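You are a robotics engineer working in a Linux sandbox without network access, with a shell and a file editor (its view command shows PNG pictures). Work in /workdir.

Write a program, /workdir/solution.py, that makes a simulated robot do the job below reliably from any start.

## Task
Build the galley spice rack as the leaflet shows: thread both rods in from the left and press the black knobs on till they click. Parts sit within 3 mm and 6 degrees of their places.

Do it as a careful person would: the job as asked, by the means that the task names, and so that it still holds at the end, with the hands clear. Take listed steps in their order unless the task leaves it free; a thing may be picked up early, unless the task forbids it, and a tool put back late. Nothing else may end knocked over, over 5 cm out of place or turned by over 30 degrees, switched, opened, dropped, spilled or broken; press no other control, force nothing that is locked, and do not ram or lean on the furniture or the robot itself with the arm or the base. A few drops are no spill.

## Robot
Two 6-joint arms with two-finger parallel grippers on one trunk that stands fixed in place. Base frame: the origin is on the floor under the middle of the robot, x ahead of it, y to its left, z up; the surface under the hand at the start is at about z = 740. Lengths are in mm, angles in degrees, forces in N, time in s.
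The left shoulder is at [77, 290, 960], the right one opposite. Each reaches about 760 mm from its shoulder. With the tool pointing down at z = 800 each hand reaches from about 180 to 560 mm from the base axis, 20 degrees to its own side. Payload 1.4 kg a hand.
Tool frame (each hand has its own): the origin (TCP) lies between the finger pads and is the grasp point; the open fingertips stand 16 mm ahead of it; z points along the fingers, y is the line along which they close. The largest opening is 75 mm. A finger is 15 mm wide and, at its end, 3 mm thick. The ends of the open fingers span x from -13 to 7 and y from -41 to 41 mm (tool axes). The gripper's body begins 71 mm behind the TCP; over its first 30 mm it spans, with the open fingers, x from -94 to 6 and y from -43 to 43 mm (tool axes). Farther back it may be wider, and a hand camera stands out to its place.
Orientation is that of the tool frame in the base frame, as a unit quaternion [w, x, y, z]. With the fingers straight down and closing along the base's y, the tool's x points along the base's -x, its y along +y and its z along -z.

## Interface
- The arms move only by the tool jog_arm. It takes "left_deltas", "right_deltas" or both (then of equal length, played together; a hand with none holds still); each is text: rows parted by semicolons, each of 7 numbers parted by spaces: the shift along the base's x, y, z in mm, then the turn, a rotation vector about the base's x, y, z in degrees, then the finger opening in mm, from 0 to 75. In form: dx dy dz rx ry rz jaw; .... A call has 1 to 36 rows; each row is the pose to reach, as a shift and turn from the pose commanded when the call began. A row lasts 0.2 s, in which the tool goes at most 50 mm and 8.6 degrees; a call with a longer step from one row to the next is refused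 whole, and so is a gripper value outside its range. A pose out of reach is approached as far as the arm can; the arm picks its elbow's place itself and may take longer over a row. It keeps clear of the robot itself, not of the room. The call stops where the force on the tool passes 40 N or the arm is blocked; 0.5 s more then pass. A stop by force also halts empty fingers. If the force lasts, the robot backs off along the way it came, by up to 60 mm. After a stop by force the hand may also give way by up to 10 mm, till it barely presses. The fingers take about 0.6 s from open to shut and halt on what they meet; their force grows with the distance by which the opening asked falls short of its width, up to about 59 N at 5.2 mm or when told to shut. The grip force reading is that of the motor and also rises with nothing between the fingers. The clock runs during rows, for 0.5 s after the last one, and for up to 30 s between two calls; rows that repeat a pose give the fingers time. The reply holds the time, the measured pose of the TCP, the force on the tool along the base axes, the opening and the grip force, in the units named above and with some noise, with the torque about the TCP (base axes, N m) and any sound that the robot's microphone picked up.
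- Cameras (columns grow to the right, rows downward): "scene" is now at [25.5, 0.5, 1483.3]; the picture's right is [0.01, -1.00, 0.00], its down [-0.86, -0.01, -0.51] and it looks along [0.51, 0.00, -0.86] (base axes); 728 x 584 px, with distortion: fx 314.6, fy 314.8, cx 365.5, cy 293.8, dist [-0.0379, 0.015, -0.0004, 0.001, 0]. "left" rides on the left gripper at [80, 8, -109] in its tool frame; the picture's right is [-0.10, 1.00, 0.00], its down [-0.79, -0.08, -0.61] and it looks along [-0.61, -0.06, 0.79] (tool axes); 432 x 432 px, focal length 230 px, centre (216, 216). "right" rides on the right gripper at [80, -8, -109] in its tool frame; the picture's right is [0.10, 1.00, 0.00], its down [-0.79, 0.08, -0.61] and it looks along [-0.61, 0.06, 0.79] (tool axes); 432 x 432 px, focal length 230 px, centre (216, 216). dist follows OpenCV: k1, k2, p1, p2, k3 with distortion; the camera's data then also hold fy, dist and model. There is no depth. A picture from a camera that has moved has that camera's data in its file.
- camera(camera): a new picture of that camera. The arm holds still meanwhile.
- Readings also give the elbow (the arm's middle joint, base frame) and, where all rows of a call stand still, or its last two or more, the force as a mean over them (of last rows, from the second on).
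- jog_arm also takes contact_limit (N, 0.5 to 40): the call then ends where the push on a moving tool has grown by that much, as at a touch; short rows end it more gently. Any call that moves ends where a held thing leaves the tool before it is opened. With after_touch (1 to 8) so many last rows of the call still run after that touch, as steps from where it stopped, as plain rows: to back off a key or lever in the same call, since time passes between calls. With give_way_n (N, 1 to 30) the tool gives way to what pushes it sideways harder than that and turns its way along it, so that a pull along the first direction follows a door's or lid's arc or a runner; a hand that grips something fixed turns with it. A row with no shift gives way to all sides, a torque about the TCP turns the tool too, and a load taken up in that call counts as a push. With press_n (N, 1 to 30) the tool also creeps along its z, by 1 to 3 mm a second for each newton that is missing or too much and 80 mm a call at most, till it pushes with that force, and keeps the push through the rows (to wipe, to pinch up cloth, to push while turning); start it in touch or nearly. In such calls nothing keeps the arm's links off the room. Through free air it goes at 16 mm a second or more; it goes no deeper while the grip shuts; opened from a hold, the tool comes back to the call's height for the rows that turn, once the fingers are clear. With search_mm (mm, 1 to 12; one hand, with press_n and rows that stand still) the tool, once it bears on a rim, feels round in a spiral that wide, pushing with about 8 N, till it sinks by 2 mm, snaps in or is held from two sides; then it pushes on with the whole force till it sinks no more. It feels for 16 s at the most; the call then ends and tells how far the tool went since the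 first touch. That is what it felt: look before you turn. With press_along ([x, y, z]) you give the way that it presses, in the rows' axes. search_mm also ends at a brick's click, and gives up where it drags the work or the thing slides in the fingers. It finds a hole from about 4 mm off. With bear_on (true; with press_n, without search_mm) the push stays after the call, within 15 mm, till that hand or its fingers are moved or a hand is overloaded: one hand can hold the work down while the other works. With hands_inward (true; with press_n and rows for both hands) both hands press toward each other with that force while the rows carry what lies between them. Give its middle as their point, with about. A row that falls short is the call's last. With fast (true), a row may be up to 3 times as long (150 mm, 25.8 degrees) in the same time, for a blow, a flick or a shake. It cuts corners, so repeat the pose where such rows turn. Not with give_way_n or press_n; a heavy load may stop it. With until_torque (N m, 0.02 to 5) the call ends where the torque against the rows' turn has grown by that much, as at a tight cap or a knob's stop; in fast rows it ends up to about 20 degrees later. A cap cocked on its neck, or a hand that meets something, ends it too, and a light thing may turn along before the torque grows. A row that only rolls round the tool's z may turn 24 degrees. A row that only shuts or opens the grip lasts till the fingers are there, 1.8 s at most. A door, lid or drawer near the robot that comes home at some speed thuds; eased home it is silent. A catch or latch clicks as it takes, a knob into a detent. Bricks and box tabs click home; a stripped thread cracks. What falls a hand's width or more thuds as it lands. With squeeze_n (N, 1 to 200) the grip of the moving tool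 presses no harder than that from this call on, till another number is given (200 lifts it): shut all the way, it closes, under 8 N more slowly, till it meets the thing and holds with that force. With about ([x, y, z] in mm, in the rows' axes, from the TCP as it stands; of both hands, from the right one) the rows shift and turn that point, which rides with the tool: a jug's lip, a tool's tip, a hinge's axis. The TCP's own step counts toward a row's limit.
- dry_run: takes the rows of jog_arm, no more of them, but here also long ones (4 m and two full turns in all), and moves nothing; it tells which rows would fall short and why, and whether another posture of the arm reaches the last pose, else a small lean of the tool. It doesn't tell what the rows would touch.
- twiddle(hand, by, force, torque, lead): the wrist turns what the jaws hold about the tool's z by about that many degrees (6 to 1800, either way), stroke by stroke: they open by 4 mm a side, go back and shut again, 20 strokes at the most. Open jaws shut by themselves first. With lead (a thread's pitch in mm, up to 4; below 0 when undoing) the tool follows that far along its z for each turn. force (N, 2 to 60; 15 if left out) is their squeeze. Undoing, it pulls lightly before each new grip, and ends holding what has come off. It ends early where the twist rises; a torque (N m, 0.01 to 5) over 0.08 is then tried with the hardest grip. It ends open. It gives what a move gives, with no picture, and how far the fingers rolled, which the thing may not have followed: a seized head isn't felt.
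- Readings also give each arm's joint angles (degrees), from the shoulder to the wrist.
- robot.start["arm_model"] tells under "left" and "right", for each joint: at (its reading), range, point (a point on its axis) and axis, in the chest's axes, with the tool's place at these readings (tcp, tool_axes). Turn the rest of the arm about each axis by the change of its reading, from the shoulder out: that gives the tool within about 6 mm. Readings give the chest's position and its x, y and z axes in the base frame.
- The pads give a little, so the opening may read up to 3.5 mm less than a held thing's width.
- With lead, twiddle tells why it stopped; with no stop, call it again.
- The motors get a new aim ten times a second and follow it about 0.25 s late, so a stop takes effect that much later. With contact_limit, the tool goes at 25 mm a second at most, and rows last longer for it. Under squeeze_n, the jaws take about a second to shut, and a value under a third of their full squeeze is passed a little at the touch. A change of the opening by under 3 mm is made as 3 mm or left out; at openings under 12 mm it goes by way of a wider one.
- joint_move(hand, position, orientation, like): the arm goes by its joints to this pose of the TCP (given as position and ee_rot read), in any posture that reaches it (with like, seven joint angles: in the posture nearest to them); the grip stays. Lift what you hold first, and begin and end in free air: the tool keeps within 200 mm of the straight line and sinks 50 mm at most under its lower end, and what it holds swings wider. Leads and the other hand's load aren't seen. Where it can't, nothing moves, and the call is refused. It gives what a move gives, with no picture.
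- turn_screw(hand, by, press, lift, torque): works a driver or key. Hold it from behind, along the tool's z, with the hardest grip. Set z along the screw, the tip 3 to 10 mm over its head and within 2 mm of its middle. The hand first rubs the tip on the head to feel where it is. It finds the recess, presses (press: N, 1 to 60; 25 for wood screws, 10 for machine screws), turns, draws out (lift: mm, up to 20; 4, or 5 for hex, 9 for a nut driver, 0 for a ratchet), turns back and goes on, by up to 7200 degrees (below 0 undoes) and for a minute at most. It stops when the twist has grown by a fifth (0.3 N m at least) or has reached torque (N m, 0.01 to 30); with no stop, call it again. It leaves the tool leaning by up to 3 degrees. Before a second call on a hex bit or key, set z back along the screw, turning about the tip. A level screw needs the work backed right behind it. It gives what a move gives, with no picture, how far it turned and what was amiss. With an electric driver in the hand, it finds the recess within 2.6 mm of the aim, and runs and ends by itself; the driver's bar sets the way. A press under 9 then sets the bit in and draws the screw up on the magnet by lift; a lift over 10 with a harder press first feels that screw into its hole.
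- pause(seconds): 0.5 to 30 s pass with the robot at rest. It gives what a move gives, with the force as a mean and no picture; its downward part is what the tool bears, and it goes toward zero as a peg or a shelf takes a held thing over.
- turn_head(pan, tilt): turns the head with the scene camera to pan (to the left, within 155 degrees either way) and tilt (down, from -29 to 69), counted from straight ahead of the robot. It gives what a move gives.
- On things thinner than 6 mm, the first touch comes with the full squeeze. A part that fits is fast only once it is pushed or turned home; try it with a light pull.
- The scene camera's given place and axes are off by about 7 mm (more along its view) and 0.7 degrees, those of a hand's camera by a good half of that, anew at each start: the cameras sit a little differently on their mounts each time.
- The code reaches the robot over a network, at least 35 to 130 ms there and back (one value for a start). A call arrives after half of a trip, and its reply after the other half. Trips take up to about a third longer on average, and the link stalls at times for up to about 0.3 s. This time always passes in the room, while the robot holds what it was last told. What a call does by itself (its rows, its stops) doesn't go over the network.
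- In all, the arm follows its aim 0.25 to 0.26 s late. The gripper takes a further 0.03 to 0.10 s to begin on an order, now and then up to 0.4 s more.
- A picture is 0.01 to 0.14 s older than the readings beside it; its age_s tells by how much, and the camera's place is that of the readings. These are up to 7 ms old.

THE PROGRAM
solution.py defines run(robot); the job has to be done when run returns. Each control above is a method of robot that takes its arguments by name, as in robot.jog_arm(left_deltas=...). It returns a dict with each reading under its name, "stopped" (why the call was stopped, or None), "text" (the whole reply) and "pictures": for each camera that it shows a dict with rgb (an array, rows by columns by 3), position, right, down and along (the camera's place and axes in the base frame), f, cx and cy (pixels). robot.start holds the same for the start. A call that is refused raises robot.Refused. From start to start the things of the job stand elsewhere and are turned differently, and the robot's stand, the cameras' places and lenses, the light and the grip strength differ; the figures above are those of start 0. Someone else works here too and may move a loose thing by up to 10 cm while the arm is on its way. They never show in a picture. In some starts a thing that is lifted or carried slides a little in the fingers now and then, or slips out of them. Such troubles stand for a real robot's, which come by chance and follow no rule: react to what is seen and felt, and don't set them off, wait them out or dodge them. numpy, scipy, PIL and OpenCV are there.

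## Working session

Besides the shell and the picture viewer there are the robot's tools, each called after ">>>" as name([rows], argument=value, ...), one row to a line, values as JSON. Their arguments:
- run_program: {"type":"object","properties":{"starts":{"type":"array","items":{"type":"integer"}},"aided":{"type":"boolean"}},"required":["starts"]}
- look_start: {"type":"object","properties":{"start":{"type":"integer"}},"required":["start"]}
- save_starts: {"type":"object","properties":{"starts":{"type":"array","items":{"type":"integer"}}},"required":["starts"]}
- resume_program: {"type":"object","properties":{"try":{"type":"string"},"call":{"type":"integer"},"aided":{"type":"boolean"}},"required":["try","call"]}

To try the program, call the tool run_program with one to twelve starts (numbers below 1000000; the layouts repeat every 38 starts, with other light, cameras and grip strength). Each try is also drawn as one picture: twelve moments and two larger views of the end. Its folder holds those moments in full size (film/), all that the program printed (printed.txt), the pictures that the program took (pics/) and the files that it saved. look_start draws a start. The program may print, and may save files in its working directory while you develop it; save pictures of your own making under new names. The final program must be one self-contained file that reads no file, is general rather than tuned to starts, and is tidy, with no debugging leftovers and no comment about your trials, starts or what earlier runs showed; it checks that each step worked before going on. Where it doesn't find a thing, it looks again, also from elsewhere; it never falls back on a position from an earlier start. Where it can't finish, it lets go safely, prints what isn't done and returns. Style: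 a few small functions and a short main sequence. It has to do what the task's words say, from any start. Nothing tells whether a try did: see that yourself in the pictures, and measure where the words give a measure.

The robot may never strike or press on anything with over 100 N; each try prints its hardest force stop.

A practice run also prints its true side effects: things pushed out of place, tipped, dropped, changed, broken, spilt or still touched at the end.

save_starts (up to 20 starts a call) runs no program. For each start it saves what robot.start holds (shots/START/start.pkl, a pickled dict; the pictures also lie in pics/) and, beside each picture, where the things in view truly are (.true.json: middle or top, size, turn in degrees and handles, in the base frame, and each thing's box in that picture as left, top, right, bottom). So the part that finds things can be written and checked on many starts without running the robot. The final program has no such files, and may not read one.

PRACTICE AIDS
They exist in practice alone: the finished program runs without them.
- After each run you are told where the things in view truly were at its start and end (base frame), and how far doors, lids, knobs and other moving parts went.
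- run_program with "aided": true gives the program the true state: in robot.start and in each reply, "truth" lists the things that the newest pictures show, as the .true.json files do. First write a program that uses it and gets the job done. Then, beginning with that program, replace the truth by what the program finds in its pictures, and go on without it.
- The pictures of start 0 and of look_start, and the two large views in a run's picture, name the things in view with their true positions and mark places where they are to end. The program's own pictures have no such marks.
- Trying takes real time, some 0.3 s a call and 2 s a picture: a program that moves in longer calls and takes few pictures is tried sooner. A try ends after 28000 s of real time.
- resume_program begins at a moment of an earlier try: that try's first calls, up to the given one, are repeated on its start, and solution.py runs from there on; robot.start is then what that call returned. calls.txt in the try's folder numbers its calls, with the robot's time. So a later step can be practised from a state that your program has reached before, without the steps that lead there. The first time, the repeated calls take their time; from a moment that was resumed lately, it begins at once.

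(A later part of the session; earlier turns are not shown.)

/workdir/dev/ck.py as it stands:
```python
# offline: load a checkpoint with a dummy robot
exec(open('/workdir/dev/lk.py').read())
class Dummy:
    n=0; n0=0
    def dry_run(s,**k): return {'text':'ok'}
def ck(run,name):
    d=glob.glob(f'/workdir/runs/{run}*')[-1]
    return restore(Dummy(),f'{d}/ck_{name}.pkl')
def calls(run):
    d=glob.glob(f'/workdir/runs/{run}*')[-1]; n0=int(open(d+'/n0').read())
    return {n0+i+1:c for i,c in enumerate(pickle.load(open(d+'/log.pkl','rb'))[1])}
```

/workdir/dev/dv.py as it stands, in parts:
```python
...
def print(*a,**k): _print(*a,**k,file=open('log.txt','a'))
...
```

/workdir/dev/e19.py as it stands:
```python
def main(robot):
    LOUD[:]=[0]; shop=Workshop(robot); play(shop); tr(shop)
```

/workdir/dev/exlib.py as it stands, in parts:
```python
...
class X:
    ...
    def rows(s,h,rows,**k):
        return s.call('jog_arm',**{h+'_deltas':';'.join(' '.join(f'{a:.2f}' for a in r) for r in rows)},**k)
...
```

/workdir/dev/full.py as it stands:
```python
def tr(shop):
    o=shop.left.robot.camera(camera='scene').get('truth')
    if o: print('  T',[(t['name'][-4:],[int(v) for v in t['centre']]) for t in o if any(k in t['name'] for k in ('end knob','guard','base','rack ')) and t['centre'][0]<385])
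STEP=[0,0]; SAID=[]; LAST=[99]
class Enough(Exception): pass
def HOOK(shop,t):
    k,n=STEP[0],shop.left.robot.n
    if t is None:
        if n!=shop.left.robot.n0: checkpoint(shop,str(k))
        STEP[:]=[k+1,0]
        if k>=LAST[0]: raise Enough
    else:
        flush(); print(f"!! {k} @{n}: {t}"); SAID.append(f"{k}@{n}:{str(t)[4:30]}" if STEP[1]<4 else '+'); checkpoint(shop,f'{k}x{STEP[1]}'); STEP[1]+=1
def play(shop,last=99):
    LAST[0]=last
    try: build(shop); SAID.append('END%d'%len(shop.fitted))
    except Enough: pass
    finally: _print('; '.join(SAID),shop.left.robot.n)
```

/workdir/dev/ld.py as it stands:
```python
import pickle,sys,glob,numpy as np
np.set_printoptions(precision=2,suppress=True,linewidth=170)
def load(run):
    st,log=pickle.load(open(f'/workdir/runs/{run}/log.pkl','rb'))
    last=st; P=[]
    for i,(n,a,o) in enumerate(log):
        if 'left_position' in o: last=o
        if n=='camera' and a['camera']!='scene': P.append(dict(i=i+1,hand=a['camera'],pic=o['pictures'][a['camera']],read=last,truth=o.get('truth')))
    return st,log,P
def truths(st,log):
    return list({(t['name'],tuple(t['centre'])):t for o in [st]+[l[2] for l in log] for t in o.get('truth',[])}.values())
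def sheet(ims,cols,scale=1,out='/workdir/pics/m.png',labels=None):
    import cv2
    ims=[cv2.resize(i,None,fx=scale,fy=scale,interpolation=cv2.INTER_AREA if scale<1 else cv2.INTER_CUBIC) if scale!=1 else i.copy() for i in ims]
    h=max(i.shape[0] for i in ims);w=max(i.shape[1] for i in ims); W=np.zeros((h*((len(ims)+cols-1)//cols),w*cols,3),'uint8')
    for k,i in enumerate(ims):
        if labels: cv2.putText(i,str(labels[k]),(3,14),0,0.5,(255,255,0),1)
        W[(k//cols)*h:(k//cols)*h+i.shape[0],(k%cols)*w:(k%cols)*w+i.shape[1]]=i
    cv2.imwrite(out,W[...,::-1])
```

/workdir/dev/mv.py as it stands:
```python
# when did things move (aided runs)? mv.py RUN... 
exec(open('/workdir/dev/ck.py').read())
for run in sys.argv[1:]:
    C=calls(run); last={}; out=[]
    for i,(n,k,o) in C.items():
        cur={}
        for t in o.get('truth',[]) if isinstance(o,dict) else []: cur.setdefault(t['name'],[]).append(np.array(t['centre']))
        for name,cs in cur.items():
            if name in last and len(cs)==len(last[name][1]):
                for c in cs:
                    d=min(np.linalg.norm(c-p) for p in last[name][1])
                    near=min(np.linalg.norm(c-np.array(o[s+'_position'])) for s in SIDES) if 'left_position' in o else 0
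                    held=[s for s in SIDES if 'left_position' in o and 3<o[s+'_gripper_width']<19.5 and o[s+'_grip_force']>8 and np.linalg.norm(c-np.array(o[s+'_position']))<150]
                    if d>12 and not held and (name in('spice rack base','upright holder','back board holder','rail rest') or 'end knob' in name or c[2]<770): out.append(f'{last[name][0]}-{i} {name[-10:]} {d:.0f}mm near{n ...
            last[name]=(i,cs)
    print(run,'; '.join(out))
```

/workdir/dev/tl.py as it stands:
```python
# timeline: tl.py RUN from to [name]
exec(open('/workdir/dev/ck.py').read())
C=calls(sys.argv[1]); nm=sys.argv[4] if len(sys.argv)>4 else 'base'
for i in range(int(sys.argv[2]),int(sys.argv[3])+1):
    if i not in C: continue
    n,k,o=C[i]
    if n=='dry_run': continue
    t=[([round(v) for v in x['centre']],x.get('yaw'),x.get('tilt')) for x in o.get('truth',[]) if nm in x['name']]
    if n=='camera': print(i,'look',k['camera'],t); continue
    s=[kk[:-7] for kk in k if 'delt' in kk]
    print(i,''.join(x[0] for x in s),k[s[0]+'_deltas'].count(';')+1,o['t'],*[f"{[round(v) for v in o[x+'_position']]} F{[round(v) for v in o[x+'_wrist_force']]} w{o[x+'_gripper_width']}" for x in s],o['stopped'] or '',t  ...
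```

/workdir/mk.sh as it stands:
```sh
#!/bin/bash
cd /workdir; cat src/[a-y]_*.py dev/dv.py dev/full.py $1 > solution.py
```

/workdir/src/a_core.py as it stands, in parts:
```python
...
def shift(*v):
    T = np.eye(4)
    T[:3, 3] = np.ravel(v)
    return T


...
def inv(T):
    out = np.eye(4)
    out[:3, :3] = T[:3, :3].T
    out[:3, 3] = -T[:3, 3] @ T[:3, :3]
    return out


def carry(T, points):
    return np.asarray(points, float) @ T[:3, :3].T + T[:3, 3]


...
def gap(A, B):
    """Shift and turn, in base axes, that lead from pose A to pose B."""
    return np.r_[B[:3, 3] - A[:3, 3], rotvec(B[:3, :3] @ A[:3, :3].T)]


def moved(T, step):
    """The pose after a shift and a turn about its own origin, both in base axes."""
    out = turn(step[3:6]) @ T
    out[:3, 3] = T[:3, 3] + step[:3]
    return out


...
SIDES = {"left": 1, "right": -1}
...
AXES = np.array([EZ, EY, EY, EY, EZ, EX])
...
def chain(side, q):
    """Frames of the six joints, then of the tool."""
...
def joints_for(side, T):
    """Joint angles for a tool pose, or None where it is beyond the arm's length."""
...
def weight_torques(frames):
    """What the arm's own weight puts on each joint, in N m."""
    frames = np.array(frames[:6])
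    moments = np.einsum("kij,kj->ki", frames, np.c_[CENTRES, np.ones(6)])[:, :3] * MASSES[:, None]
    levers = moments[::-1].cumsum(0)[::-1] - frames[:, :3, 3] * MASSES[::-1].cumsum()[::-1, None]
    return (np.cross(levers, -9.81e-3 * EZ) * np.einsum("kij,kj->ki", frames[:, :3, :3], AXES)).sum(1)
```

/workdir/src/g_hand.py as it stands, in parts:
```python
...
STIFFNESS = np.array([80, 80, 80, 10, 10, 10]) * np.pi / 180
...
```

```bash
cd /workdir && python dev/mv.py 069_start{53,12,13,14,17,18,19,20,32,34,35,60}; python dev/tl.py 069_start17 465 482 "end knob" | cut -c1-200;  python dev/tl.py 069_start17 538 552 "end knob" | cut -c1-200; head -8 runs/069_start17/log.txt | cut -c1-200; cat dev/ov.py dev/zz.py
```

```text
069_start53 621-622  rack base 220mm near163; 622-623  rack base 60mm near228; 622-623 l end knob 116mm near173; 827-828  rack base 13mm near158; 830-831 l end knob 152mm near142
069_start12 
069_start13 
069_start14 
069_start17 262-263 ard holder 13mm near300; 470-471 l end knob 72mm near82
069_start18 674-675 l end knob 80mm near95
069_start19 
069_start20 
069_start32 107-108 ck upright 27mm near115
069_start34 
069_start35 
069_start60 17-18 l end knob 155mm near0; 511-512 l end knob 274mm near0
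466 l 19 1071.5 [285, 369, 1012] F[0, -2, -4] w0.0  [([386, -303, 750], 75.0, 90), ([334, -339, 750], 117.0, 90)]
468 r 20 1076.3 [370, -252, 854] F[-5, 4, 2] w37.8  [([386, -303, 750], 75.0, 90), ([334, -339, 750], 117.0, 90)]
469 r 19 1080.6 [377, -339, 833] F[-4, 6, 2] w37.8  [([386, -303, 750], 75.0, 90), ([334, -339, 750], 117.0, 90)]
470 look right [([386, -303, 750], 75.0, 90), ([334, -339, 750], 117.0, 90)]
471 r 10 1083.5 [380, -317, 795] F[0, -1, 4] w37.8  [([440, -350, 750], 59.0, 90), ([334, -339, 750], 117.0, 90)]
472 r 5 1085.2 [382, -316, 797] F[-1, -1, -4] w37.8  [([440, -350, 750], 59.0, 90), ([334, -339, 750], 117.0, 90)]
473 look right [([440, -350, 750], 59.0, 90), ([334, -339, 750], 117.0, 90)]
475 r 13 1089.2 [398, -378, 925] F[-9, 4, -1] w37.8  [([440, -350, 750], 59.0, 90), ([334, -339, 750], 117.0, 90)]
476 r 3 1091.0 [398, -379, 925] F[1, 0, 0] w74.8  [([440, -350, 750], 59.0, 90), ([334, -339, 750], 117.0, 90)]
477 look right [([440, -350, 750], 59.0, 90), ([334, -339, 750], 117.0, 90)]
479 r 13 1094.9 [374, -342, 907] F[4, -4, 1] w74.8  [([440, -350, 750], 59.0, 90), ([334, -339, 750], 117.0, 90)]
480 look right [([440, -350, 750], 59.0, 90), ([334, -339, 750], 117.0, 90)]
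482 r 12 1098.4 [416, -277, 962] F[-9, 0, -4] w74.8  [([440, -350, 750], 59.0, 90), ([334, -339, 750], 117.0, 90)]
539 l 25 1207.8 [286, 366, 1011] F[1, -2, -5] w0.0  [([440, -350, 750], 59.0, 90), ([325, -123, 785], -179.0, 90)]
541 r 25 1214.1 [394, -251, 1080] F[-6, -1, -7] w38.4  [([440, -350, 750], 59.0, 90), ([325, -123, 785], -179.0, 90)]
542 r 24 1219.6 [448, -331, 833] F[-6, -2, 0] w38.4  [([440, -350, 750], 59.0, 90), ([325, -123, 785], -179.0, 90)]
543 look right [([440, -350, 750], 59.0, 90), ([325, -123, 785], -179.0, 90)]
544 r 16 1223.9 [439, -341, 793] F[-9, -1, 1] w38.4  [([440, -350, 750], 59.0, 90), ([325, -123, 785], -179.0, 90)]
545 r 10 1226.4 [440, -343, 792] F[-10, -1, 2] w38.4  [([440, -350, 750], 59.0, 90), ([325, -123, 785], -179.0, 90)]
546 look right [([440, -350, 750], 59.0, 90), ([325, -123, 785], -179.0, 90)]
547 r 12 1229.9 [439, -345, 774] F[-10, -1, 2] w38.4  [([440, -350, 750], 59.0, 90), ([325, -123, 785], -179.0, 90)]
548 r 10 1232.5 [439, -345, 774] F[-10, 0, 2] w38.4  [([440, -350, 750], 59.0, 90), ([325, -123, 785], -179.0, 90)]
549 r 11 1235.3 [440, -345, 774] F[-9, -1, 3] w38.4  [([440, -350, 750], 59.0, 90), ([325, -123, 785], -179.0, 90)]
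550 r 11 1238.0 [439, -345, 773] F[-9, -1, 3] w38.4  [([440, -350, 750], 59.0, 90), ([325, -123, 785], -179.0, 90)]
551 r 11 1240.8 [439, -346, 774] F[-10, 0, 2] w38.4  [([440, -350, 750], 59.0, 90), ([325, -123, 785], -179.0, 90)]
552 r 11 1243.6 [439, -346, 756] F[-10, -1, 3] w38.4  [([440, -350, 750], 59.0, 90), ([325, -123, 785], -179.0, 90)]
    search base[((0.81), (0.86), 157), ((0.75), (0.8), 161), ((0.81), (0.86), 157), ((0.75), (0.8), 160)]
    search rod rest[((0.58), (0.65), 78), ((0.3), (0.34), 83), ((0.58), (0.65), 78), ((0.28), (0.31), 88)]
    search knob[((0.54), (0.89), 15), ((0.53), (0.88), 15), ((0.54), (0.88), 15), ((0.52), (0.85), 15)]
    search knob[((0.63), (0.92), 22), ((0.2), (0.37), 12), ((0.64), (0.93), 22), ((0.18), (0.33), 13)]
    search upright holder[((0.73), (0.77), 199), ((0.36), (0.38), 184), ((0.41), (0.43), 209), ((0.73), (0.77), 199)]
    search board holder[((0.78), (0.82), 207), ((0.47), (0.49), 217), ((0.52), (0.55), 189), ((0.22), (0.23), 264)]
== 0 at call 78 t=163.0 cpu=23
[slide 25 8 right [-111.2    -2.24   19.63] [324.37 -88.89 740.01   0.01  -0.01  99.64] [350.   0. 744.  -0.  -0. -90.]]
import sys,glob; sys.path.insert(0,'/workdir/dev')
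from ld import *
import cv2
run=sorted(glob.glob(f'/workdir/runs/{sys.argv[1]}*'))[-1]; sc=float(sys.argv[2]); I=sys.argv[3:]
ims=[]
for i in I:
    raw=i.endswith('r'); n=int(i.rstrip('r'))
    if raw:
        st,log=pickle.load(open(run+'/log.pkl','rb')); n0=int(open(run+'/n0').read()) if glob.glob(run+'/n0') else 0
        ims.append(cv2.resize(list(log[n-1-n0][2]['pictures'].values())[0]['rgb'],None,fx=2,fy=2,interpolation=cv2.INTER_CUBIC)[:620])
    else: ims.append(cv2.imread(f'{run}/ov/{n:03d}.jpg')[:620,:,::-1])
sheet(ims,2 if sc>.7 else 3,sc,labels=I)
# zz.py name run:idx ... : zoomed match of the nearest body of that name
exec(open('/workdir/dev/lk.py').read())
ims=[]; name=sys.argv[1]
for a in sys.argv[2:]:
    run,i=a.split(':'); h=saved(run,int(i))
    bs=[b for b in h.world.known() if b.name==name]; b=min(bs,key=lambda b:np.linalg.norm(b.middle-h.pose[:3,3]))
    v=View(h.picture,h.camera.pose,b.pose,*h.world.scene([b])); sp=h.world.spread(h.camera,b)
    del LOG[:]; T0=b.pose.copy(); 
    im0=zoom(h,b,s=5,half=45) if len(v.uv) else np.zeros((450,450,3),np.uint8)
    seen=h.world.observe(h.picture,h.camera,[x for x in h.world.known() if x.name!='gripper'])
    print(a,'amount %.0f'%v.amount,'sd',np.sqrt(np.diag(sp)).round(1),seen.get(b),[fmt(l) for l in LOG if l[0] in (name,'say') or l[0]==b.lead.name])
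    ims.append(im0)
cv2.imwrite('/workdir/pics/m.png',np.vstack([np.hstack((ims+[ims[0]*0]*2)[k:k+3]) for k in range(0,len(ims),3)])[...,::-1])
```

```bash
cd /workdir && python dev/tl.py 069_start53 619 636 base | cut -c1-260; grep SOUND runs/069_start53/log.txt | head -20 | cut -c1-200
```

```text
619 l 6 1435.1 [261, 59, 848] F[-6, -2, 3] w0.0  [([249, -69, 755], -92.0, 3)]
620 r 7 1437.3 [235, -188, 856] F[-4, 2, -4] w18.5  [([246, -67, 764], -89.0, 9)]
622 r 21 1446.2 [268, -292, 1006] F[-1, -2, -10] w18.7  [([281, -268, 845], -136.0, 45)]
623 r 20 1450.9 [264, -312, 1035] F[0, 1, 1] w18.5  [([231, -249, 818], 169.0, 36)]
625 l 25 1452.0 [266, 50, 853] F[-3, 1, -2] w0.0  [([231, -249, 818], 169.0, 36)]
626 l 6 1453.3 [266, 48, 856] F[-1, 3, -4] w0.0  [([231, -249, 818], 169.0, 36)]
628 r 11 1458.9 [271, -320, 1037] F[-2, 2, -5] w18.5  [([231, -249, 818], 170.0, 36)]
630 l 27 1465.2 [274, 22, 885] F[0, 0, 2] w0.0  [([231, -249, 818], 170.0, 36)]
631 l 3 1466.6 [274, 22, 885] F[1, 0, 2] w28.1  [([231, -249, 818], 170.0, 36)]
632 look left [([231, -249, 818], 170.0, 36)]
634 r 11 1470.7 [272, -319, 1035] F[-3, 3, -7] w18.5  [([231, -249, 818], 170.0, 36)]
636 l 11 1474.1 [292, -26, 948] F[-8, 6, -3] w28.1  [([231, -249, 818], 170.0, 36)]
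   SOUND 541 heard: snap
   SOUND 552 right hand would fall short: row 19, 20, 21, 22 (row 19: joint 6 at its end (1 is at the shoulder); short by 40.0 mm and 8.0 degrees; no clear posture
   SOUND 553 right hand would fall short: row 15, 16, 17, 18, 19 (row 15: joint 6 at its end (1 is at the shoulder); short by 4.0 mm and 1.0 degrees; no clear post
   SOUND 615 left hand out of reach, approached as far as the arm can: row 1 (row 1: joint 5 at its end (1 is at the shoulder); short by 15.0 mm and 6.0 degrees)
   SOUND 625 left hand out of reach, approached as far as the arm can: row 1 (row 1: joint 4, 5 at its end (1 is at the shoulder); short by 10.0 mm and 3.0 degrees
   SOUND 626 left hand out of reach, approached as far as the arm can: row 2 (row 2: joint 4, 5 at its end (1 is at the shoulder); short by 18.0 mm and 1.0 degrees
   SOUND 828 the right forearm leant on something, up to 4 N
   SOUND 830 the right forearm leant on something, up to 14 N
   SOUND 831 the right forearm leant on something, up to 5 N
   SOUND 832 the right forearm leant on something, up to 5 N
```

```bash
cd /workdir && python dev/tl.py 069_start53 596 620 "rack base" | cut -c1-200; python dev/ov.py 069_start53 0.75 607r 608r 618r
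```

```text
596 l 24 1387.7 [336, 135, 993] F[1, -2, 3] w0.0  [([261, -103, 749], -90.0, 0)]
597 l 23 1393.0 [235, 46, 829] F[-1, -1, 3] w0.0  [([261, -103, 749], -90.0, 0)]
598 look left [([261, -103, 749], -90.0, 0)]
599 l 8 1395.8 [236, 43, 817] F[2, 2, -2] w0.0  [([261, -103, 749], -90.0, 0)]
600 l 6 1397.6 [237, 34, 814] F[6, 4, -5] w0.0  [([261, -103, 749], -90.0, 0)]
601 l 6 1399.5 [238, 34, 815] F[7, 2, -4] w0.0  [([261, -103, 749], -90.0, 0)]
602 l 14 1403.0 [238, 27, 814] F[6, 2, -4] w0.0  [([261, -103, 749], -90.0, 0)]
603 r 7 1405.0 [233, -246, 824] F[4, -3, 0] w18.7  [([261, -103, 749], -90.0, 0)]
604 r 5 1406.7 [230, -246, 825] F[1, -2, -3] w18.7  [([261, -103, 749], -90.0, 0)]
605 r 5 1408.3 [232, -244, 826] F[3, -3, -2] w18.7  [([261, -103, 749], -90.0, 0)]
606 look right [([261, -103, 749], -90.0, 0)]
607 l 13 1412.1 [238, 21, 815] F[4, 1, -4] w0.0  [([261, -103, 749], -90.0, 0)]
608 look left [([261, -103, 749], -90.0, 0)]
609 look right [([261, -103, 749], -90.0, 0)]
610 rl 10 1416.0 [232, -236, 829] F[1, -1, 0] w18.7 [239, 21, 818] F[7, 2, -6] w0.0  [([260, -103, 749], -90.0, 0)]
611 rl 8 1418.2 [229, -230, 827] F[5, -11, 0] w18.7 [236, 23, 818] F[5, 6, -7] w0.0  [([261, -103, 749], -91.0, 0)]
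612 rl 8 1420.5 [228, -226, 827] F[6, -15, 0] w18.7 [235, 26, 823] F[-4, 8, -3] w0.0  [([260, -102, 749], -91.0, 0)]
613 rl 7 1422.6 [228, -222, 827] F[-4, -19, 1] w18.7 [238, 28, 825] F[2, 15, -4] w0.0  [([260, -100, 749], -91.0, 0)]
614 rl 8 1424.8 [227, -218, 827] F[-1, -19, 0] w18.7 [237, 32, 833] F[-10, 12, 2] w0.0  [([260, -94, 749], -92.0, 0)]
615 rl 12 1425.9 [225, -216, 827] F[5, -21, 1] w18.7 [236, 33, 833] F[-10, 13, 3] w0.0  [([259, -92, 749], -92.0, 0)]
616 l 11 1428.8 [239, 47, 827] F[5, 10, -6] w0.0  [([256, -81, 749], -93.0, 0)]
617 r 12 1431.8 [222, -205, 834] F[3, -3, -5] w18.5  [([252, -79, 752], -95.0, 4)]
618 look right [([252, -79, 752], -95.0, 4)]
619 l 6 1435.1 [261, 59, 848] F[-6, -2, 3] w0.0  [([249, -69, 755], -92.0, 3)]
620 r 7 1437.3 [235, -188, 856] F[-4, 2, -4] w18.5  [([246, -67, 764], -89.0, 9)]Traceback (most recent call last):
  File "/workdir/dev/ov.py", line 10, in <module>
    ims.append(cv2.resize(list(log[n-1-n0][2]['pictures'].values())[0]['rgb'],None,fx=2,fy=2,interpolation=cv2.INTER_CUBIC)[:620])
                          ~~~~~~~~~~~~~~~~~~~~~~~~~~~~~~~~~~~~~~~~~^^^
IndexError: list index out of range
```

```bash
cd /workdir && cat > dev/sy.py <<'E'
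# does the force reading tell the commanded pose?  sy.py RUN hand
exec(open('/workdir/dev/ck.py').read())
def lag(o,name):
    side=SIDES[name]; w,*v=o[name+'_ee_rot']; T=shift(o[name+'_position']); T[:3,:3]=Rotation.from_quat([*v,w]).as_matrix()
    q=joints_for(side,T); F=np.array(o[name+'_wrist_force']); M=np.array(o[name+'_wrist_torque']); fr=chain(side,q)
    tau=np.array([(f[:3,:3]@a)@(M+np.cross(T[:3,3]-f[:3,3],F)/1000) for f,a in zip(fr,AXES)])
    return T,q,-tau/STIFFNESS,weight_torques(fr)
if __name__=='__main__':
  for run in sys.argv[1:]:
    for name in SIDES:
        side=SIDES[name]; d=glob.glob(f'/workdir/runs/{run}*')[-1]; st,log=pickle.load(open(d+'/log.pkl','rb'))
        nom=lag(st,name)[0]; rows=[]; jaw=75; prev=st
        for i,(n,k,o) in enumerate(log,1):
            if n!='jog_arm': continue
            if name+'_deltas' in k:
                r=np.array(k[name+'_deltas'].split(';')[-1].split(),float)
                if jaw<prev[name+'_gripper_width']-2<r[6]: nom=lag(prev,name)[0]
                jaw=r[6]; nom=moved(nom,r); T,q,l,g=lag(o,name)
                if o['stopped'] or 'out of reach' in o['text']: break
                c=joints_for(side,nom)
                if c is not None: rows.append((i,c-q,l,g))
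            prev=o
        A=np.array([r[1] for r in rows]); B=np.array([r[2] for r in rows]); G=np.array([r[3] for r in rows])
        print(run,name,len(rows),'slope',np.array([np.polyfit(A[:,j],B[:,j],1)[0] for j in range(6)]),'mean',(B-A).mean(0),'sd',(B-A).std(0),'max',np.abs(B-A).max(0),'sdA',A.std(0))
E
python dev/sy.py 069_start14 069_start20 069_start13; python - <<'E'
exec(open('/workdir/dev/ck.py').read())
C=calls('069_start53'); print(C[615][2]['text'][:900])
E
```

```text
069_start14 left 240 slope [ 0.6   0.09  0.64 -0.5   0.91  0.01] mean [-0.09 -0.69 -0.36 -2.01 -0.27 -0.25] sd [0.61 1.45 1.14 7.73 1.91 1.52] max [ 1.89  4.63  5.2  21.78  5.82  4.23] sdA [0.72 1.36 1.26 1.51 1.58 0.97]
069_start14 right 112 slope [ 0.95 -0.05  0.89 -2.31  1.04  0.24] mean [ 0.08 -0.74 -0.19 -3.29  0.15  0.6 ] sd [0.52 1.33 0.88 7.51 1.36 1.32] max [ 1.79  3.4   4.48 20.41  3.43  4.01] sdA [1.36 1.12 1.06 1.06 4.66 0.68]
069_start20 left 234 slope [ 0.66  0.09  0.27  0.11  0.46 -0.04] mean [-0.21 -0.95  0.31 -4.79 -0.01 -1.16] sd [0.57 1.38 1.75 8.2  2.09 3.4 ] max [ 1.78  3.76  7.14 22.65  6.41 15.98] sdA [0.89 1.3  1.67 3.77 1.18 2.99]
069_start20 right 150 slope [ 0.86 -0.01  0.31 -1.29  0.97  0.32] mean [-0.06 -0.36 -0.97 -2.28  0.38  0.05] sd [0.65 1.87 1.8  8.09 2.03 1.61] max [ 1.71  3.79  6.13 17.84  8.36  3.62] sdA [1.01 1.74 2.05 1.92 3.41 0.71]
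069_start13 left 243 slope [ 0.78  0.04  0.92 -1.78  0.86  0.03] mean [-0.02 -0.66 -0.27 -2.23 -0.34 -0.11] sd [0.48 1.45 0.98 8.56 1.92 1.64] max [ 1.87  3.67  3.12 21.93  7.33  4.51] sdA [0.77 1.3  1.12 1.28 1.55 0.94]
069_start13 right 117 slope [0.95 0.04 0.71 0.32 1.12 0.38] mean [ 0.1  -0.3  -0.58 -1.71  0.76 -0.33] sd [0.44 1.37 1.11 7.58 1.51 1.45] max [ 1.43  3.2   4.39 18.73  7.23  3.73] sdA [1.18 1.29 0.98 2.28 4.35 0.69]
t: 1425.9
left_position: [236.2, 33.0, 833.0]
left_ee_rot: [-0.192, 0.216, 0.718, -0.633]
left_wrist_force: [-10.5, 12.9, 2.8]
left_wrist_torque: [-0.15, 0.23, 0.34]
left_gripper_width: 0.0
left_grip_force: 39.0
left_joint angles: [26.8, 55.9, 0.0, 100.6, 66.8, 9.8, -43.6]
left_elbow: [273.0, 192.0, 1108.1]
left hand out of reach, approached as far as the arm can: row 1 (row 1: joint 5 at its end (1 is at the shoulder); short by 15.0 mm and 6.0 degrees)
right_position: [225.4, -216.1, 826.7]
right_ee_rot: [0.192, -0.656, 0.689, 0.241]
right_wrist_force: [5.2, -20.9, 1.0]
right_wrist_torque: [-0.08, 0.11, -0.04]
right_gripper_width: 18.7
right_grip_force: 50.8
right_joint angles: [7.3, -8.4, 0.0, 151.6, 35.2, 54.2, -79.4]
right_elbow: [42.0, -301.9, 1221.0]
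left joints allow a turn about the tool's z of: [80.0, -190.0]
right joints allow a turn about the tool's z of: [200.0, -30.0]
chest 
```

```bash
cd /workdir && python - <<'E'
exec(open('/workdir/dev/ck.py').read())
C=calls('069_start34'); print(C[269][1]); print(C[268][1]); print([l for l in C[269][2]['text'].split('\n') if not l.startswith('right') and not l.startswith('chest')])
E
cat > /tmp/s.py <<'E'
def run(robot):
    def T(o): return [(t['centre'],t['yaw'],t['tilt']) for t in o['truth'] if 'board' in t['name']]
    for k in range(12):
        o=robot.jog_arm(left_deltas=';'.join(f'0 0 {z} 0 0 0 0' for z in (3,6)))
        print(o['left_position'],o['left_gripper_width'],o['left_grip_force'],T(o),o['stopped'])
E
cp /tmp/s.py solution.py
```

```text
{'left_deltas': '7.320 -2.636 39.300 -1.356 -3.347 -0.287 0.000;7.151 -2.591 42.200 -1.356 -3.337 -0.289 0.000;7.013 -2.547 45.120 -1.356 -3.337 -0.289 0.000;6.875 -2.503 48.039 -1.356 -3.337 -0.289 0.000;6.736 -2.460 50.959 -1.356 -3.337 -0.289 0.000;6.597 -2.416 53.878 -1.355 -3.337 -0.289 0.000;6.457 -2.371 56.797 -1.355 -3.337 -0.289 0.000;6.317 -2.327 59.715 -1.355 -3.337 -0.289 0.000;6.176 -2.282 62.634 -1.355 -3.337 -0.289 0.000;6.034 -2.238 65.552 -1.355 -3.337 -0.289 0.000;5.892 -2.193 68.470 -1.355 -3.337 -0.289 0.000;5.749 -2.148 71.388 -1.355 -3.337 -0.289 0.000;5.749 -2.148 71.388 -1.355 -3.337 -0.289 0.000;5.749 -2.148 71.388 -1.355 -3.337 -0.289 0.000;5.749 -2.148 71.388 -1.355 -3.337 -0.289 0.000'}
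{'left_deltas': '-0.000 0.000 0.000 -0.000 0.000 -0.000 0.000;-0.000 0.000 0.000 -0.000 0.000 -0.000 0.000;-0.000 0.000 0.000 -0.000 0.000 -0.000 0.000'}
['t: 607.9', 'left_position: [613.9, 36.8, 854.8]', 'left_ee_rot: [0.405, 0.542, 0.672, -0.301]', 'left_wrist_force: [-0.2, 0.1, 0.0]', 'left_mean force: [-0.46, -0.5, -4.25]', 'left_wrist_torque: [0.0, 0.01, 0.02]', 'left_gripper_width: 0.0', 'left_grip_force: 37.4', 'left_joint angles: [15.5, 59.6, 0.0, 58.7, 20.2, 41.0, -42.7]', 'left_elbow: [299.1, 234.0, 1094.1]', "left joints allow a turn about the tool's z of: [70.0, -160.0]", 'head pan, tilt: [-10.3, 60.6]', 'stopped in row 15 (left hand): the held thing left the tool; the commanded pose is now the measured one']
```

>>> resume_program(try="069_start34", call=268, aided=true)

```text
start 34: the program ran to its end; ended at 616 s after 12 calls; force stops 0; side effects: sr back is still touched; picture: runs/070_start34/film.png
truly, at the start (base frame, mm): spice rack base middle [359.0, -124.0, 749.0], turned -64.0 degrees; rack upright middle [466.0, 200.0, 797.0], turned -54.0 degrees; rack upright middle [497.0, 158.0, 797.0], turned -54.0 degrees; rack upright middle [527.0, 116.0, 797.0], turned -54.0 degrees; rack back board middle [621.0, 2.0, 788.0], turned -82.0 degrees; guard rail rod middle [571.0, -292.0, 761.0], turned -77.0 degrees; guard rail rod middle [618.0, -281.0, 761.0], turned -77.0 degrees; rail end knob middle [493.0, -270.0, 750.0], turned 84.0 degrees; rail end knob middle [397.0, -341.0, 750.0], turned 125.0 degrees; battery gauge middle [480.0, 340.0, 759.0], turned -90.0 degrees; switch panel middle [520.0, 535.0, 765.0], turned -90.0 degrees; charging outlet middle [565.0, 350.0, 760.0], turned -90.0 degrees;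 rail rest middle [594.0, -284.0, 751.0], turned -77.0 degrees; power outlet middle [565.0, 280.0, 760.0], turned -90.0 degrees; upright holder middle [491.0, 154.0, 751.0], turned -54.0 degrees; dimmer unit middle [640.0, 350.0, 762.0], turned -90.0 degrees
truly, at the end (base frame, mm): spice rack base middle [332.0, 11.0, 749.0], turned -83.0 degrees; rack upright middle [333.0, 11.0, 792.0], turned -83.0 degrees; rack upright middle [346.0, -88.0, 792.0], turned -83.0 degrees; rack upright middle [321.0, 110.0, 792.0], turned -83.0 degrees; rack back board middle [611.0, 11.0, 795.0], turned -77.0 degrees; guard rail rod middle [571.0, -292.0, 761.0], turned -77.0 degrees; guard rail rod middle [618.0, -281.0, 761.0], turned -77.0 degrees; rail end knob middle [493.0, -270.0, 750.0], turned 84.0 degrees; rail end knob middle [397.0, -341.0, 750.0], turned 125.0 degrees; back board holder middle [613.0, 0.0, 752.0], turned -77.0 degrees; upright holder middle [491.0, 154.0, 751.0], turned -54.0 degrees; leaflet middle [821.0, -71.0, 873.0], turned -86.0 degrees; power outlet middle [565.0, 280.0, 760.0], turned -90.0 degrees; dimmer knob middle [640.0, 280.0, 750.0], turned -90.0 degrees; charging outlet middle [565.0, 350.0, 760.0], turned -90.0 degrees; dimmer unit middle [640.0, 350.0, 762.0], turned -90.0 degrees
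[612.5, 36.1, 823.2] 6.5 50.0 [([624.0, 2.0, 789.0], -77.0, 2), ([626.0, 3.0, 752.0], -77.0, 0)] None
[611.6, 36.8, 824.4] 6.5 50.0 [([623.0, 3.0, 789.0], -77.0, 2), ([625.0, 2.0, 752.0], -77.0, 0)] None
[610.8, 37.5, 825.1] 6.5 50.1 [([621.0, 4.0, 790.0], -77.0, 1), ([623.0, 2.0, 752.0], -77.0, 0)] None
[609.8, 37.4, 825.9] 6.5 50.1 [([621.0, 4.0, 790.0], -77.0, 1), ([622.0, 2.0, 752.0], -77.0, 0)] None
[608.9, 37.9, 826.9] 6.5 49.7 [([619.0, 4.0, 790.0], -77.0, 1), ([621.0, 2.0, 752.0], -77.0, 0)] None
[607.2, 38.5, 828.2] 6.5 50.0 [([617.0, 5.0, 791.0], -77.0, 2), ([618.0, 1.0, 752.0], -77.0, 0)] None
[605.9, 39.0, 828.8] 6.5 49.4 [([615.0, 6.0, 791.0], -77.0, 2), ([617.0, 1.0, 752.0], -77.0, 0)] None
[605.2, 39.5, 831.4] 6.5 50.0 [([614.0, 6.0, 794.0], -77.0, 3), ([615.0, 1.0, 752.0], -77.0, 0)] None
[604.0, 39.7, 831.8] 6.5 49.5 [([612.0, 6.0, 794.0], -77.0, 3), ([613.0, 1.0, 752.0], -77.0, 0)] None
[604.0, 39.3, 836.8] 6.5 49.8 [([612.0, 6.0, 798.0], -78.0, 3), ([612.0, 0.0, 752.0], -77.0, 0)] None
[604.4, 39.8, 842.9] 6.1 50.1 [([611.0, 11.0, 790.0], -77.0, 2), ([613.0, 0.0, 752.0], -77.0, 0)] None
[604.5, 39.7, 848.2] 6.1 50.0 [([611.0, 11.0, 795.0], -77.0, 2), ([613.0, 0.0, 752.0], -77.0, 0)] None
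```

```bash
cd /workdir && ./mk.sh dev/e19.py && cat > dev/sl.py <<'E'
# in-hand slides: sl.py RUN...
exec(open('/workdir/dev/ck.py').read())
W={'rack upright':9,'rack back board':7,'guard rail rod':9.6,'rail end knob':19}
for run in sys.argv[1:]:
    run=os.path.basename(run); C=calls(run); out=[]; held={}; carries=0
    for i,(n,k,o) in C.items():
        if n!='jog_arm' or 'truth' not in o: continue
        for s in SIDES:
            w,*v=o[s+'_ee_rot']; T=shift(o[s+'_position']); T[:3,:3]=Rotation.from_quat([*v,w]).as_matrix(); wd=o[s+'_gripper_width']
            if not (3<wd<20.5 and o[s+'_grip_force']>25): held.pop(s,None); continue
            c=[(np.linalg.norm(np.array(t['centre'])-T[:3,3]),t) for t in o['truth'] if t['name'] in W and -3<wd-W[t['name']]<1]
            if not c: continue
            d,t=min(c,key=lambda c:c[0])
            if d>{'rail end knob':40,'guard rail rod':125}.get(t['name'],95): continue
            rel=carry(inv(T),t['centre'])
            if s in held and held[s][0]==t['name']:
                dr=rel-held[s][1]; mv=np.linalg.norm(gap(held[s][2],T))
                if np.linalg.norm(dr)>4+min(mv,300)/50: out.append(f"{held[s][3]}-{i}{s[0]} {t['name'][-4:]} {dr.round(0)} mv{mv:.0f} z{t['centre'][2]:.0f}")
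            else: carries+=1
            held[s]=(t['name'],rel,T,i)
    print(run,carries,'; '.join(out))
E
python dev/sl.py runs/06[5-9]_* | cut -c1-330
```

```text
065_start1 1 
065_start2 9 
065_start3 7 165-167l ight [  9. -10.  -0.] mv268 z818; 176-177l ight [-3.  3. -0.] mv7 z810; 365-367l  rod [-16.   5.  11.] mv560 z907; 367-368l  rod [  2. -16.   1.] mv263 z781
065_start4 12 149-151r ight [ 5.  8. -2.] mv292 z822; 181-183l ight [-3.  8. -0.] mv240 z817; 211-213l ight [-1. 10.  3.] mv220 z819; 278-280r  rod [ -2. -11.  -2.] mv303 z934; 299-300l  rod [ -5.  13. -10.] mv345 z777; 423-425l  rod [-13.   7.  -4.] mv366 z1030; 425-426l  rod [ -2.   6. -11.] mv302 z811; 586-587r knob [ 6. -1. 
066_start1 8 143-145l ight [-8. 16.  5.] mv302 z816; 174-176l ight [-8. 15.  2.] mv271 z816; 186-188l ight [ 1. -3. -4.] mv19 z818; 220-222l ight [-2. 14.  3.] mv237 z821; 250-252l oard [10. 13. -4.] mv300 z891; 264-265l oard [ 1.  0. -6.] mv11 z877; 267-268l oard [ 1. -1.  5.] mv62 z812; 290-292l  rod [-30.   9.  -3.] mv518 z10
066_start2 3 
066_start3 13 195-197l ight [ 9. -8. -2.] mv264 z817; 232-234l ight [ 10. -10.  -1.] mv234 z818; 263-265l ight [  0. -11.   3.] mv180 z816; 375-377l  rod [-10.  -8.   8.] mv340 z880; 377-378l  rod [-11. -15. -12.] mv436 z1145; 378-379l  rod [12. 11. 15.] mv465 z779; 465-467l  rod [10.  7. -0.] mv323 z982; 467-468l  rod [-2. -0. 
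066_start5 14 178-179l ight [-4.  2.  0.] mv9 z806; 361-363l ight [ 20.   0. -12.] mv24 z792; 505-507r knob [ 0. -1. -9.] mv126 z787; 650-651r knob [ 5. -1.  2.] mv3 z820
066_start6 0 
066_start7 1 
067_start1 12 154-156l ight [-9. 24.  6.] mv394 z822; 175-176l ight [ 4. -1.  2.] mv4 z812; 180-181l ight [3. 0. 4.] mv24 z829; 181-183l ight [-1.  1. -4.] mv14 z819; 189-190l ight [-4.  1. -1.] mv9 z813; 194-195l ight [ 4. -1.  1.] mv4 z812; 229-231l ight [-8. 15. -1.] mv230 z818; 237-238l ight [ 1. -4. -3.] mv5 z809; 256-258l 
067_start10 11 126-128l ight [-7. 10.  3.] mv340 z820; 354-356l  rod [-13.  10.   2.] mv599 z1046; 356-357l  rod [-3.  7. -8.] mv423 z782; 434-436l  rod [6. 8. 2.] mv448 z1184; 436-437l  rod [ -0. -11. -10.] mv398 z817
067_start11 11 138-140l ight [-6. 13.  4.] mv372 z817; 172-174l ight [-5.  9.  2.] mv330 z815; 201-203l ight [-4. 10.  1.] mv271 z817; 332-334l  rod [-18.   2.  -5.] mv566 z1053; 334-335l  rod [ 1.  8. -8.] mv358 z776; 397-399l  rod [-17.   6.  -5.] mv542 z1043; 399-400l  rod [ 1.  8. -9.] mv338 z804
067_start2 13 262-264r  rod [5. 5. 7.] mv465 z978
067_start6 11 117-119r ight [-13.  -0.  -1.] mv267 z828; 146-147l ight [ 2. -1. 15.] mv31 z814; 217-219r oard [  1. -10.   9.] mv299 z892; 252-254r  rod [-9. 16. 14.] mv366 z936; 372-374r  rod [-0.  4. 13.] mv419 z985; 592-594r knob [-5. -0.  1.] mv34 z788
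067_start7 10 132-134l ight [-12.  25.   3.] mv327 z818; 160-162l ight [-12.  13.  -0.] mv189 z819; 194-196l ight [-5. 18.  1.] mv198 z820; 205-206l ight [-0. -2. -4.] mv16 z793; 231-233l oard [ 6.  3. -8.] mv256 z896; 305-307l  rod [-32.  -1.   0.] mv539 z1037; 307-308l  rod [ -4.  12. -23.] mv341 z777; 379-381l  rod [-21.   9.
067_start8 1 109-110l ight [ 5. -3. 22.] mv30 z806
067_start9 10 199-200l ight [-3.  3. -1.] mv7 z807; 260-262l  rod [-11.  -1.  -3.] mv503 z1056; 380-382l  rod [-11.   3.  -4.] mv543 z1062; 547-548r knob [ 4.  1. -1.] mv4 z817
068_start15 5 
068_start21 11 544-545r knob [ 3. -2.  2.] mv4 z785; 590-591r knob [ 4.  0. -2.] mv5 z818
068_start22 2 205-206l ight [ 4. -1.  2.] mv7 z806; 224-226l ight [-5.  8.  4.] mv309 z811; 231-233l ight [  4. -10.  -2.] mv384 z975
068_start25 11 317-319l  rod [-8.  6. -7.] mv604 z1058; 386-387r  rod [5. 3. 6.] mv215 z904; 577-580r knob [ -3.  15. -14.] mv228 z1143; 581-582r knob [ 7. -5.  9.] mv262 z820; 606-607r knob [ 4. -1. -2.] mv4 z818
068_start28 13 408-409l  rod [-6. 11. -3.] mv221 z1191
068_start33 10 129-130l ight [ 4. -2.  4.] mv7 z803; 227-228l oard [ 4. -1.  7.] mv23 z844; 334-336l  rod [-11.   1.   0.] mv549 z1034; 396-398l  rod [-11.   4.  -3.] mv550 z1043; 535-536r knob [-3. -2.  2.] mv5 z785; 587-588r knob [5. 1. 1.] mv5 z818
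068_start6 2 113-115r ight [-20.  -6.   0.] mv283 z826
068_start8 13 131-133l ight [-4.  9.  3.] mv359 z818; 336-338l  rod [-12.  10.  -1.] mv495 z1035; 338-339l  rod [-1.  9. -9.] mv392 z779; 455-456l  rod [-2.  9. -5.] mv365 z812; 629-630r knob [4. 0. 0.] mv4 z817
069_start12 11 
069_start13 11 150-152l ight [-7.  6.  0.] mv246 z820; 190-192l ight [-4.  5.  0.] mv94 z816; 270-272l  rod [-17.   2.  -6.] mv570 z1056; 272-273l  rod [ 1.  9. -5.] mv360 z780; 363-365l  rod [ -4.  14. -11.] mv296 z819; 456-457r knob [-5.  2.  1.] mv5 z785; 504-505r knob [ 5. -2. -0.] mv5 z817
069_start14 10 309-311l ight [ 18.   0. -10.] mv21 z793; 438-439r knob [6. 1. 1.] mv6 z785; 498-499r knob [6. 1. 0.] mv6 z817
069_start17 13 149-150l ight [ 5.  0. 19.] mv32 z810; 854-857r knob [-5.  0.  4.] mv46 z816
069_start18 14 152-153l ight [2. 0. 9.] mv28 z817; 181-183l ight [-5.  5.  9.] mv162 z809; 520-522l  rod [ 6. -9.  7.] mv191 z803
069_start19 11 279-280l  rod [ 5. -1.  9.] mv357 z776; 337-339r  rod [-4. -7. -6.] mv391 z964; 355-357l  rod [ 8. -0.  7.] mv241 z812; 454-455r knob [ 4. -2.  2.] mv4 z785
069_start20 10 205-207r oard [-11.   6.  -1.] mv251 z891; 434-436r knob [ 4. -8.  9.] mv348 z1087; 436-437r knob [  4.   7. -12.] mv351 z783; 522-523r knob [ 6. -1.  1.] mv6 z817
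069_start32 1 100-102l ight [5. 6. 0.] mv114 z830; 102-103l ight [ 4. -8.  1.] mv135 z807
069_start34 4 111-113l ight [-3.  7. 11.] mv288 z809; 131-132l ight [-3.  3. -0.] mv13 z793; 181-182l ight [ 4. -2.  0.] mv19 z824
069_start35 12 230-231l ight [ 4. -2.  0.] mv6 z808; 620-622r knob [ 6. -0.  0.] mv37 z829; 678-681r knob [ 5. -0.  0.] mv14 z830; 707-710r knob [ 5. -0.  0.] mv14 z829; 803-805r knob [ 6. -1. -2.] mv12 z832; 833-835r knob [ 5.  1. -1.] mv12 z832; 864-865r knob [-4.  3.  2.] mv11 z825; 867-869r knob [ 6. -2. -1.] mv17 z827; 897-
069_start53 12 386-387l  rod [ 7.  2. 10.] mv479 z778; 829-830r knob [ 5.  2. -1.] mv43 z843
069_start60 12 
```

```bash
cd /workdir; f(){ grep -v "^== .*x" runs/069_start$1/log.txt | grep -B$3 -A$4 "^!! $2" | cut -c1-250; echo; }; f 18 "5 @377" 4 12; f 18 "9 @611" 2 2; f 53 "2 @183" 3 1; f 53 "3 @248" 3 1; f 53 "4 @323" 3 1; python dev/tl.py 069_start18 372 412 rod | cut -c1-180
```

```text
   SOUND 374 left hand out of reach, approached as far as the arm can: row 4 (row 4: joint 6 at its end (1 is at the shoulder); short by 4.0 mm and 0.0 degrees)
[advance [-200.5     0.97   -0.01] [-217.06    6.02   -0.26]] [poise 8 [0.8 0.1 1.5]] [at [-210.5    1.3    1.1] [0.5 0.2 0.5]]
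   SOUND 376 left hand out of reach, approached as far as the arm can: row 2 (row 2: joint 6 at its end (1 is at the shoulder); short by 8.0 mm and 1.0 degrees)
[advance [-200.5     1.98    1.65] [-217.23    5.12    1.09]] [at [-231.3   16.3   13.6] [ 1.4  1.7 -2.6]]
!! 5 @377: the left arm was stopped on its way
[slide 8 8 right [ 99.93  -4.95 100.04] [324.92 -92.1  739.95  -0.01  -0.   -68.16] [320. -20. 742.   0.   0. -90.]]
   SOUND 404 left hand would fall short: row 5, 6, 7 (row 5: joint 4 at its end (1 is at the shoulder); short by 19.0 mm and 4.0 degrees; another posture of the ar
   SOUND 405 left hand would fall short: row 10 (row 10: joint 4 at its end (1 is at the shoulder); short by 8.0 mm and 4.0 degrees; another posture of the arm rea
!! 5 @405: the left arm finds no clear way
   SOUND 410 left hand out of reach, approached as far as the arm can: row 1 (row 1: joint 4 at its end (1 is at the shoulder); short by 5.0 mm and 1.0 degrees)
!! 5 @410: the left arm was stopped on its way
[doubt 7.44]
[doubt 1.96]
[doubt 1.67]
[at [-215.7    0.     0.2] [-0.3 -0.2 -0.1]]
[advance [-212.5    0.     0.7] [-215.7     0.21    0.17]] [poise 8 [0.2 1.  0.7]] [at [-200.8   -1.3    2.5] [0.  0.4 0.2]]
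[advance [-200.5    0.     0.7] [-215.41    0.37    2.54]] [poise 8 [-1.   0.9 -1.1]] [at [-202.6   -1.7    1.8] [-0.   0.3  0.1]]

[poise 9 [-5.  -4.9 -0.8]]
[poise 9 [-5.9 -6.6 -1.7]] [poise 9 [-6.8 -5.1 -1.9]]
!! 9 @611: the knob is not where it was
[take knob right 25.96 [ -7.82   0.    11.8  171.67  -0.    54.13]]
[doubt 2.29]

== 1 at call 169 t=383.4 cpu=49
[take upright left 27.74 [   0.     -6.     72.   -122.05 -122.05  -10.68]]
   STOP 183 jog_arm stopped in row 6 (left hand): the held thing left the tool; the commanded pose is now the measured one
!! 2 @183: the upright is not where it was
    search upright[((0.26), (0.32), 41), ((0.15), (0.19), 32), ((0.22), (0.27), 49), ((0.25), (0.29), 58)]

[seated [-0.23  0.13  0.09  0.14  0.1  -0.29]]
== 2 at call 243 t=573.9 cpu=66
[take upright left 33.28 [   0.     -6.     72.    124.72 -124.72    5.45]]
!! 3 @248: the upright is not where it was
    search upright[((0.25), (0.32), 38), ((0.23), (0.3), 31), ((0.26), (0.33), 38), ((0.17), (0.27), 16)]

[take back board left 27.15 [-70.   0.  74.   0. 165.   0.]]
[poise 9 [-6.1  1.  -8.8]]
[poise 9 [-6.3  1.2 -5.1]] [poise 9 [ -7.6   2.  -11.1]]
!! 4 @323: the back board is not where it was
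[take back board left 27.97 [-40.   0.  74.   0. 165.   0.]]

372 l 5 770.8 [203, 178, 795] F[-4, 1, 0] w8.9  [([227, 102, 784], -162.0, 90), ([607, -296, 761], -6.0, 90)]
373 l 5 772.4 [203, 178, 795] F[-4, 2, 1] w8.9  [([227, 102, 784], -162.0, 90), ([607, -296, 761], -6.0, 90)]
374 l 10 773.7 [205, 174, 795] F[-4, 6, 0] w8.9  [([228, 99, 785], -162.0, 90), ([607, -296, 761], -6.0, 90)]
375 look right [([228, 99, 785], -162.0, 90), ([607, -296, 761], -6.0, 90)]
376 l 6 775.4 [205, 174, 796] F[-2, 3, 0] w8.9  [([229, 99, 785], -162.0, 90), ([607, -296, 761], -6.0, 90)]
377 l 14 778.8 [202, 190, 796] F[4, -2, -1] w8.9  [([228, 113, 790], -163.0, 87), ([607, -296, 761], -6.0, 90)]
378 l 6 780.7 [241, 201, 800] F[-5, -2, 1] w8.9  [([266, 122, 799], -166.0, 84), ([607, -296, 761], -6.0, 90)]
379 r 6 782.7 [308, -179, 912] F[7, 0, -2] w74.9  [([266, 122, 799], -166.0, 84), ([607, -296, 761], -6.0, 90)]
381 l 27 793.3 [387, 246, 939] F[-8, 1, 0] w8.9  [([317, 202, 940], 121.0, 82), ([607, -296, 761], -6.0, 90)]
382 l 27 799.2 [308, 350, 1018] F[6, -1, 4] w8.9  [([223, 355, 999], 88.0, 97), ([607, -296, 761], -6.0, 90)]
384 r 20 803.9 [344, -197, 873] F[0, 0, 3] w28.3  [([223, 355, 998], 88.0, 97), ([607, -296, 761], -6.0, 90)]
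385 look right [([223, 355, 998], 88.0, 97), ([607, -296, 761], -6.0, 90)]
386 r 7 806.9 [346, -199, 858] F[0, 0, 2] w28.3  [([223, 355, 998], 88.0, 97), ([607, -296, 761], -6.0, 90)]
387 r 5 808.4 [344, -200, 856] F[0, -1, 2] w28.3  [([223, 355, 998], 88.0, 97), ([607, -296, 761], -6.0, 90)]
388 look right [([223, 355, 998], 88.0, 97), ([607, -296, 761], -6.0, 90)]
389 r 5 810.7 [346, -199, 856] F[-4, -2, -3] w28.3  [([223, 355, 998], 88.0, 97), ([607, -296, 761], -6.0, 90)]
390 r 5 812.3 [344, -199, 856] F[6, 2, 0] w28.3  [([223, 355, 998], 88.0, 97), ([607, -296, 761], -6.0, 90)]
391 r 13 815.5 [346, -199, 839] F[0, 0, 3] w28.3  [([222, 355, 998], 88.0, 97), ([607, -296, 761], -6.0, 90)]
392 r 3 816.8 [346, -199, 839] F[1, 0, 4] w8.2  [([222, 355, 998], 88.0, 97), ([607, -296, 761], -6.0, 90)]
393 r 17 820.8 [301, -136, 841] F[7, 0, 0] w8.2  [([222, 355, 998], 88.0, 97), ([607, -296, 761], -6.0, 90)]
394 r 5 822.4 [301, -135, 841] F[4, 2, -2] w8.2  [([222, 355, 998], 88.0, 97), ([607, -296, 761], -6.0, 90)]
395 r 5 824.0 [301, -134, 841] F[5, 1, -1] w8.2  [([222, 355, 998], 88.0, 97), ([607, -296, 761], -6.0, 90)]
396 r 5 825.5 [301, -135, 840] F[6, 2, 0] w8.2  [([222, 355, 998], 88.0, 97), ([607, -296, 761], -6.0, 90)]
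397 r 5 827.1 [301, -134, 840] F[-4, -3, 0] w8.2  [([222, 355, 998], 88.0, 97), ([607, -296, 761], -6.0, 90)]
398 r 5 828.7 [302, -134, 841] F[1, 0, -4] w8.2  [([222, 355, 998], 88.0, 97), ([607, -296, 761], -6.0, 90)]
399 r 6 830.5 [302, -134, 840] F[-3, -3, 1] w8.2  [([222, 355, 998], 88.0, 97), ([607, -296, 761], -6.0, 90)]
400 r 3 831.6 [302, -134, 840] F[2, 1, 0] w8.2  [([222, 355, 998], 88.0, 97), ([607, -296, 761], -6.0, 90)]
401 r 3 833.0 [306, -132, 839] F[2, 2, 0] w28.1  [([222, 355, 998], 88.0, 97), ([607, -296, 761], -6.0, 90)]
402 r 16 836.8 [310, -128, 884] F[0, 0, -4] w28.1  [([222, 355, 998], 88.0, 97), ([607, -296, 761], -6.0, 90)]
403 look right [([222, 355, 998], 88.0, 97), ([607, -296, 761], -6.0, 90)]
406 l 6 844.6 [320, 370, 1028] F[-6, -3, -5] w8.9  [([236, 376, 1016], 86.0, 93), ([607, -296, 761], -6.0, 90)]
408 r 13 848.0 [264, -367, 1011] F[4, -1, 2] w28.1  [([236, 377, 1016], 86.0, 93), ([607, -296, 761], -6.0, 90)]
410 l 7 848.9 [334, 361, 1032] F[-7, -1, -6] w8.9  [([250, 372, 1020], 84.0, 93), ([607, -296, 761], -6.0, 90)]
412 l 25 855.9 [349, 329, 922] F[-1, 1, 0] w8.9  [([280, 284, 936], 120.0, 74), ([607, -296, 761], -6.0, 90)]
```

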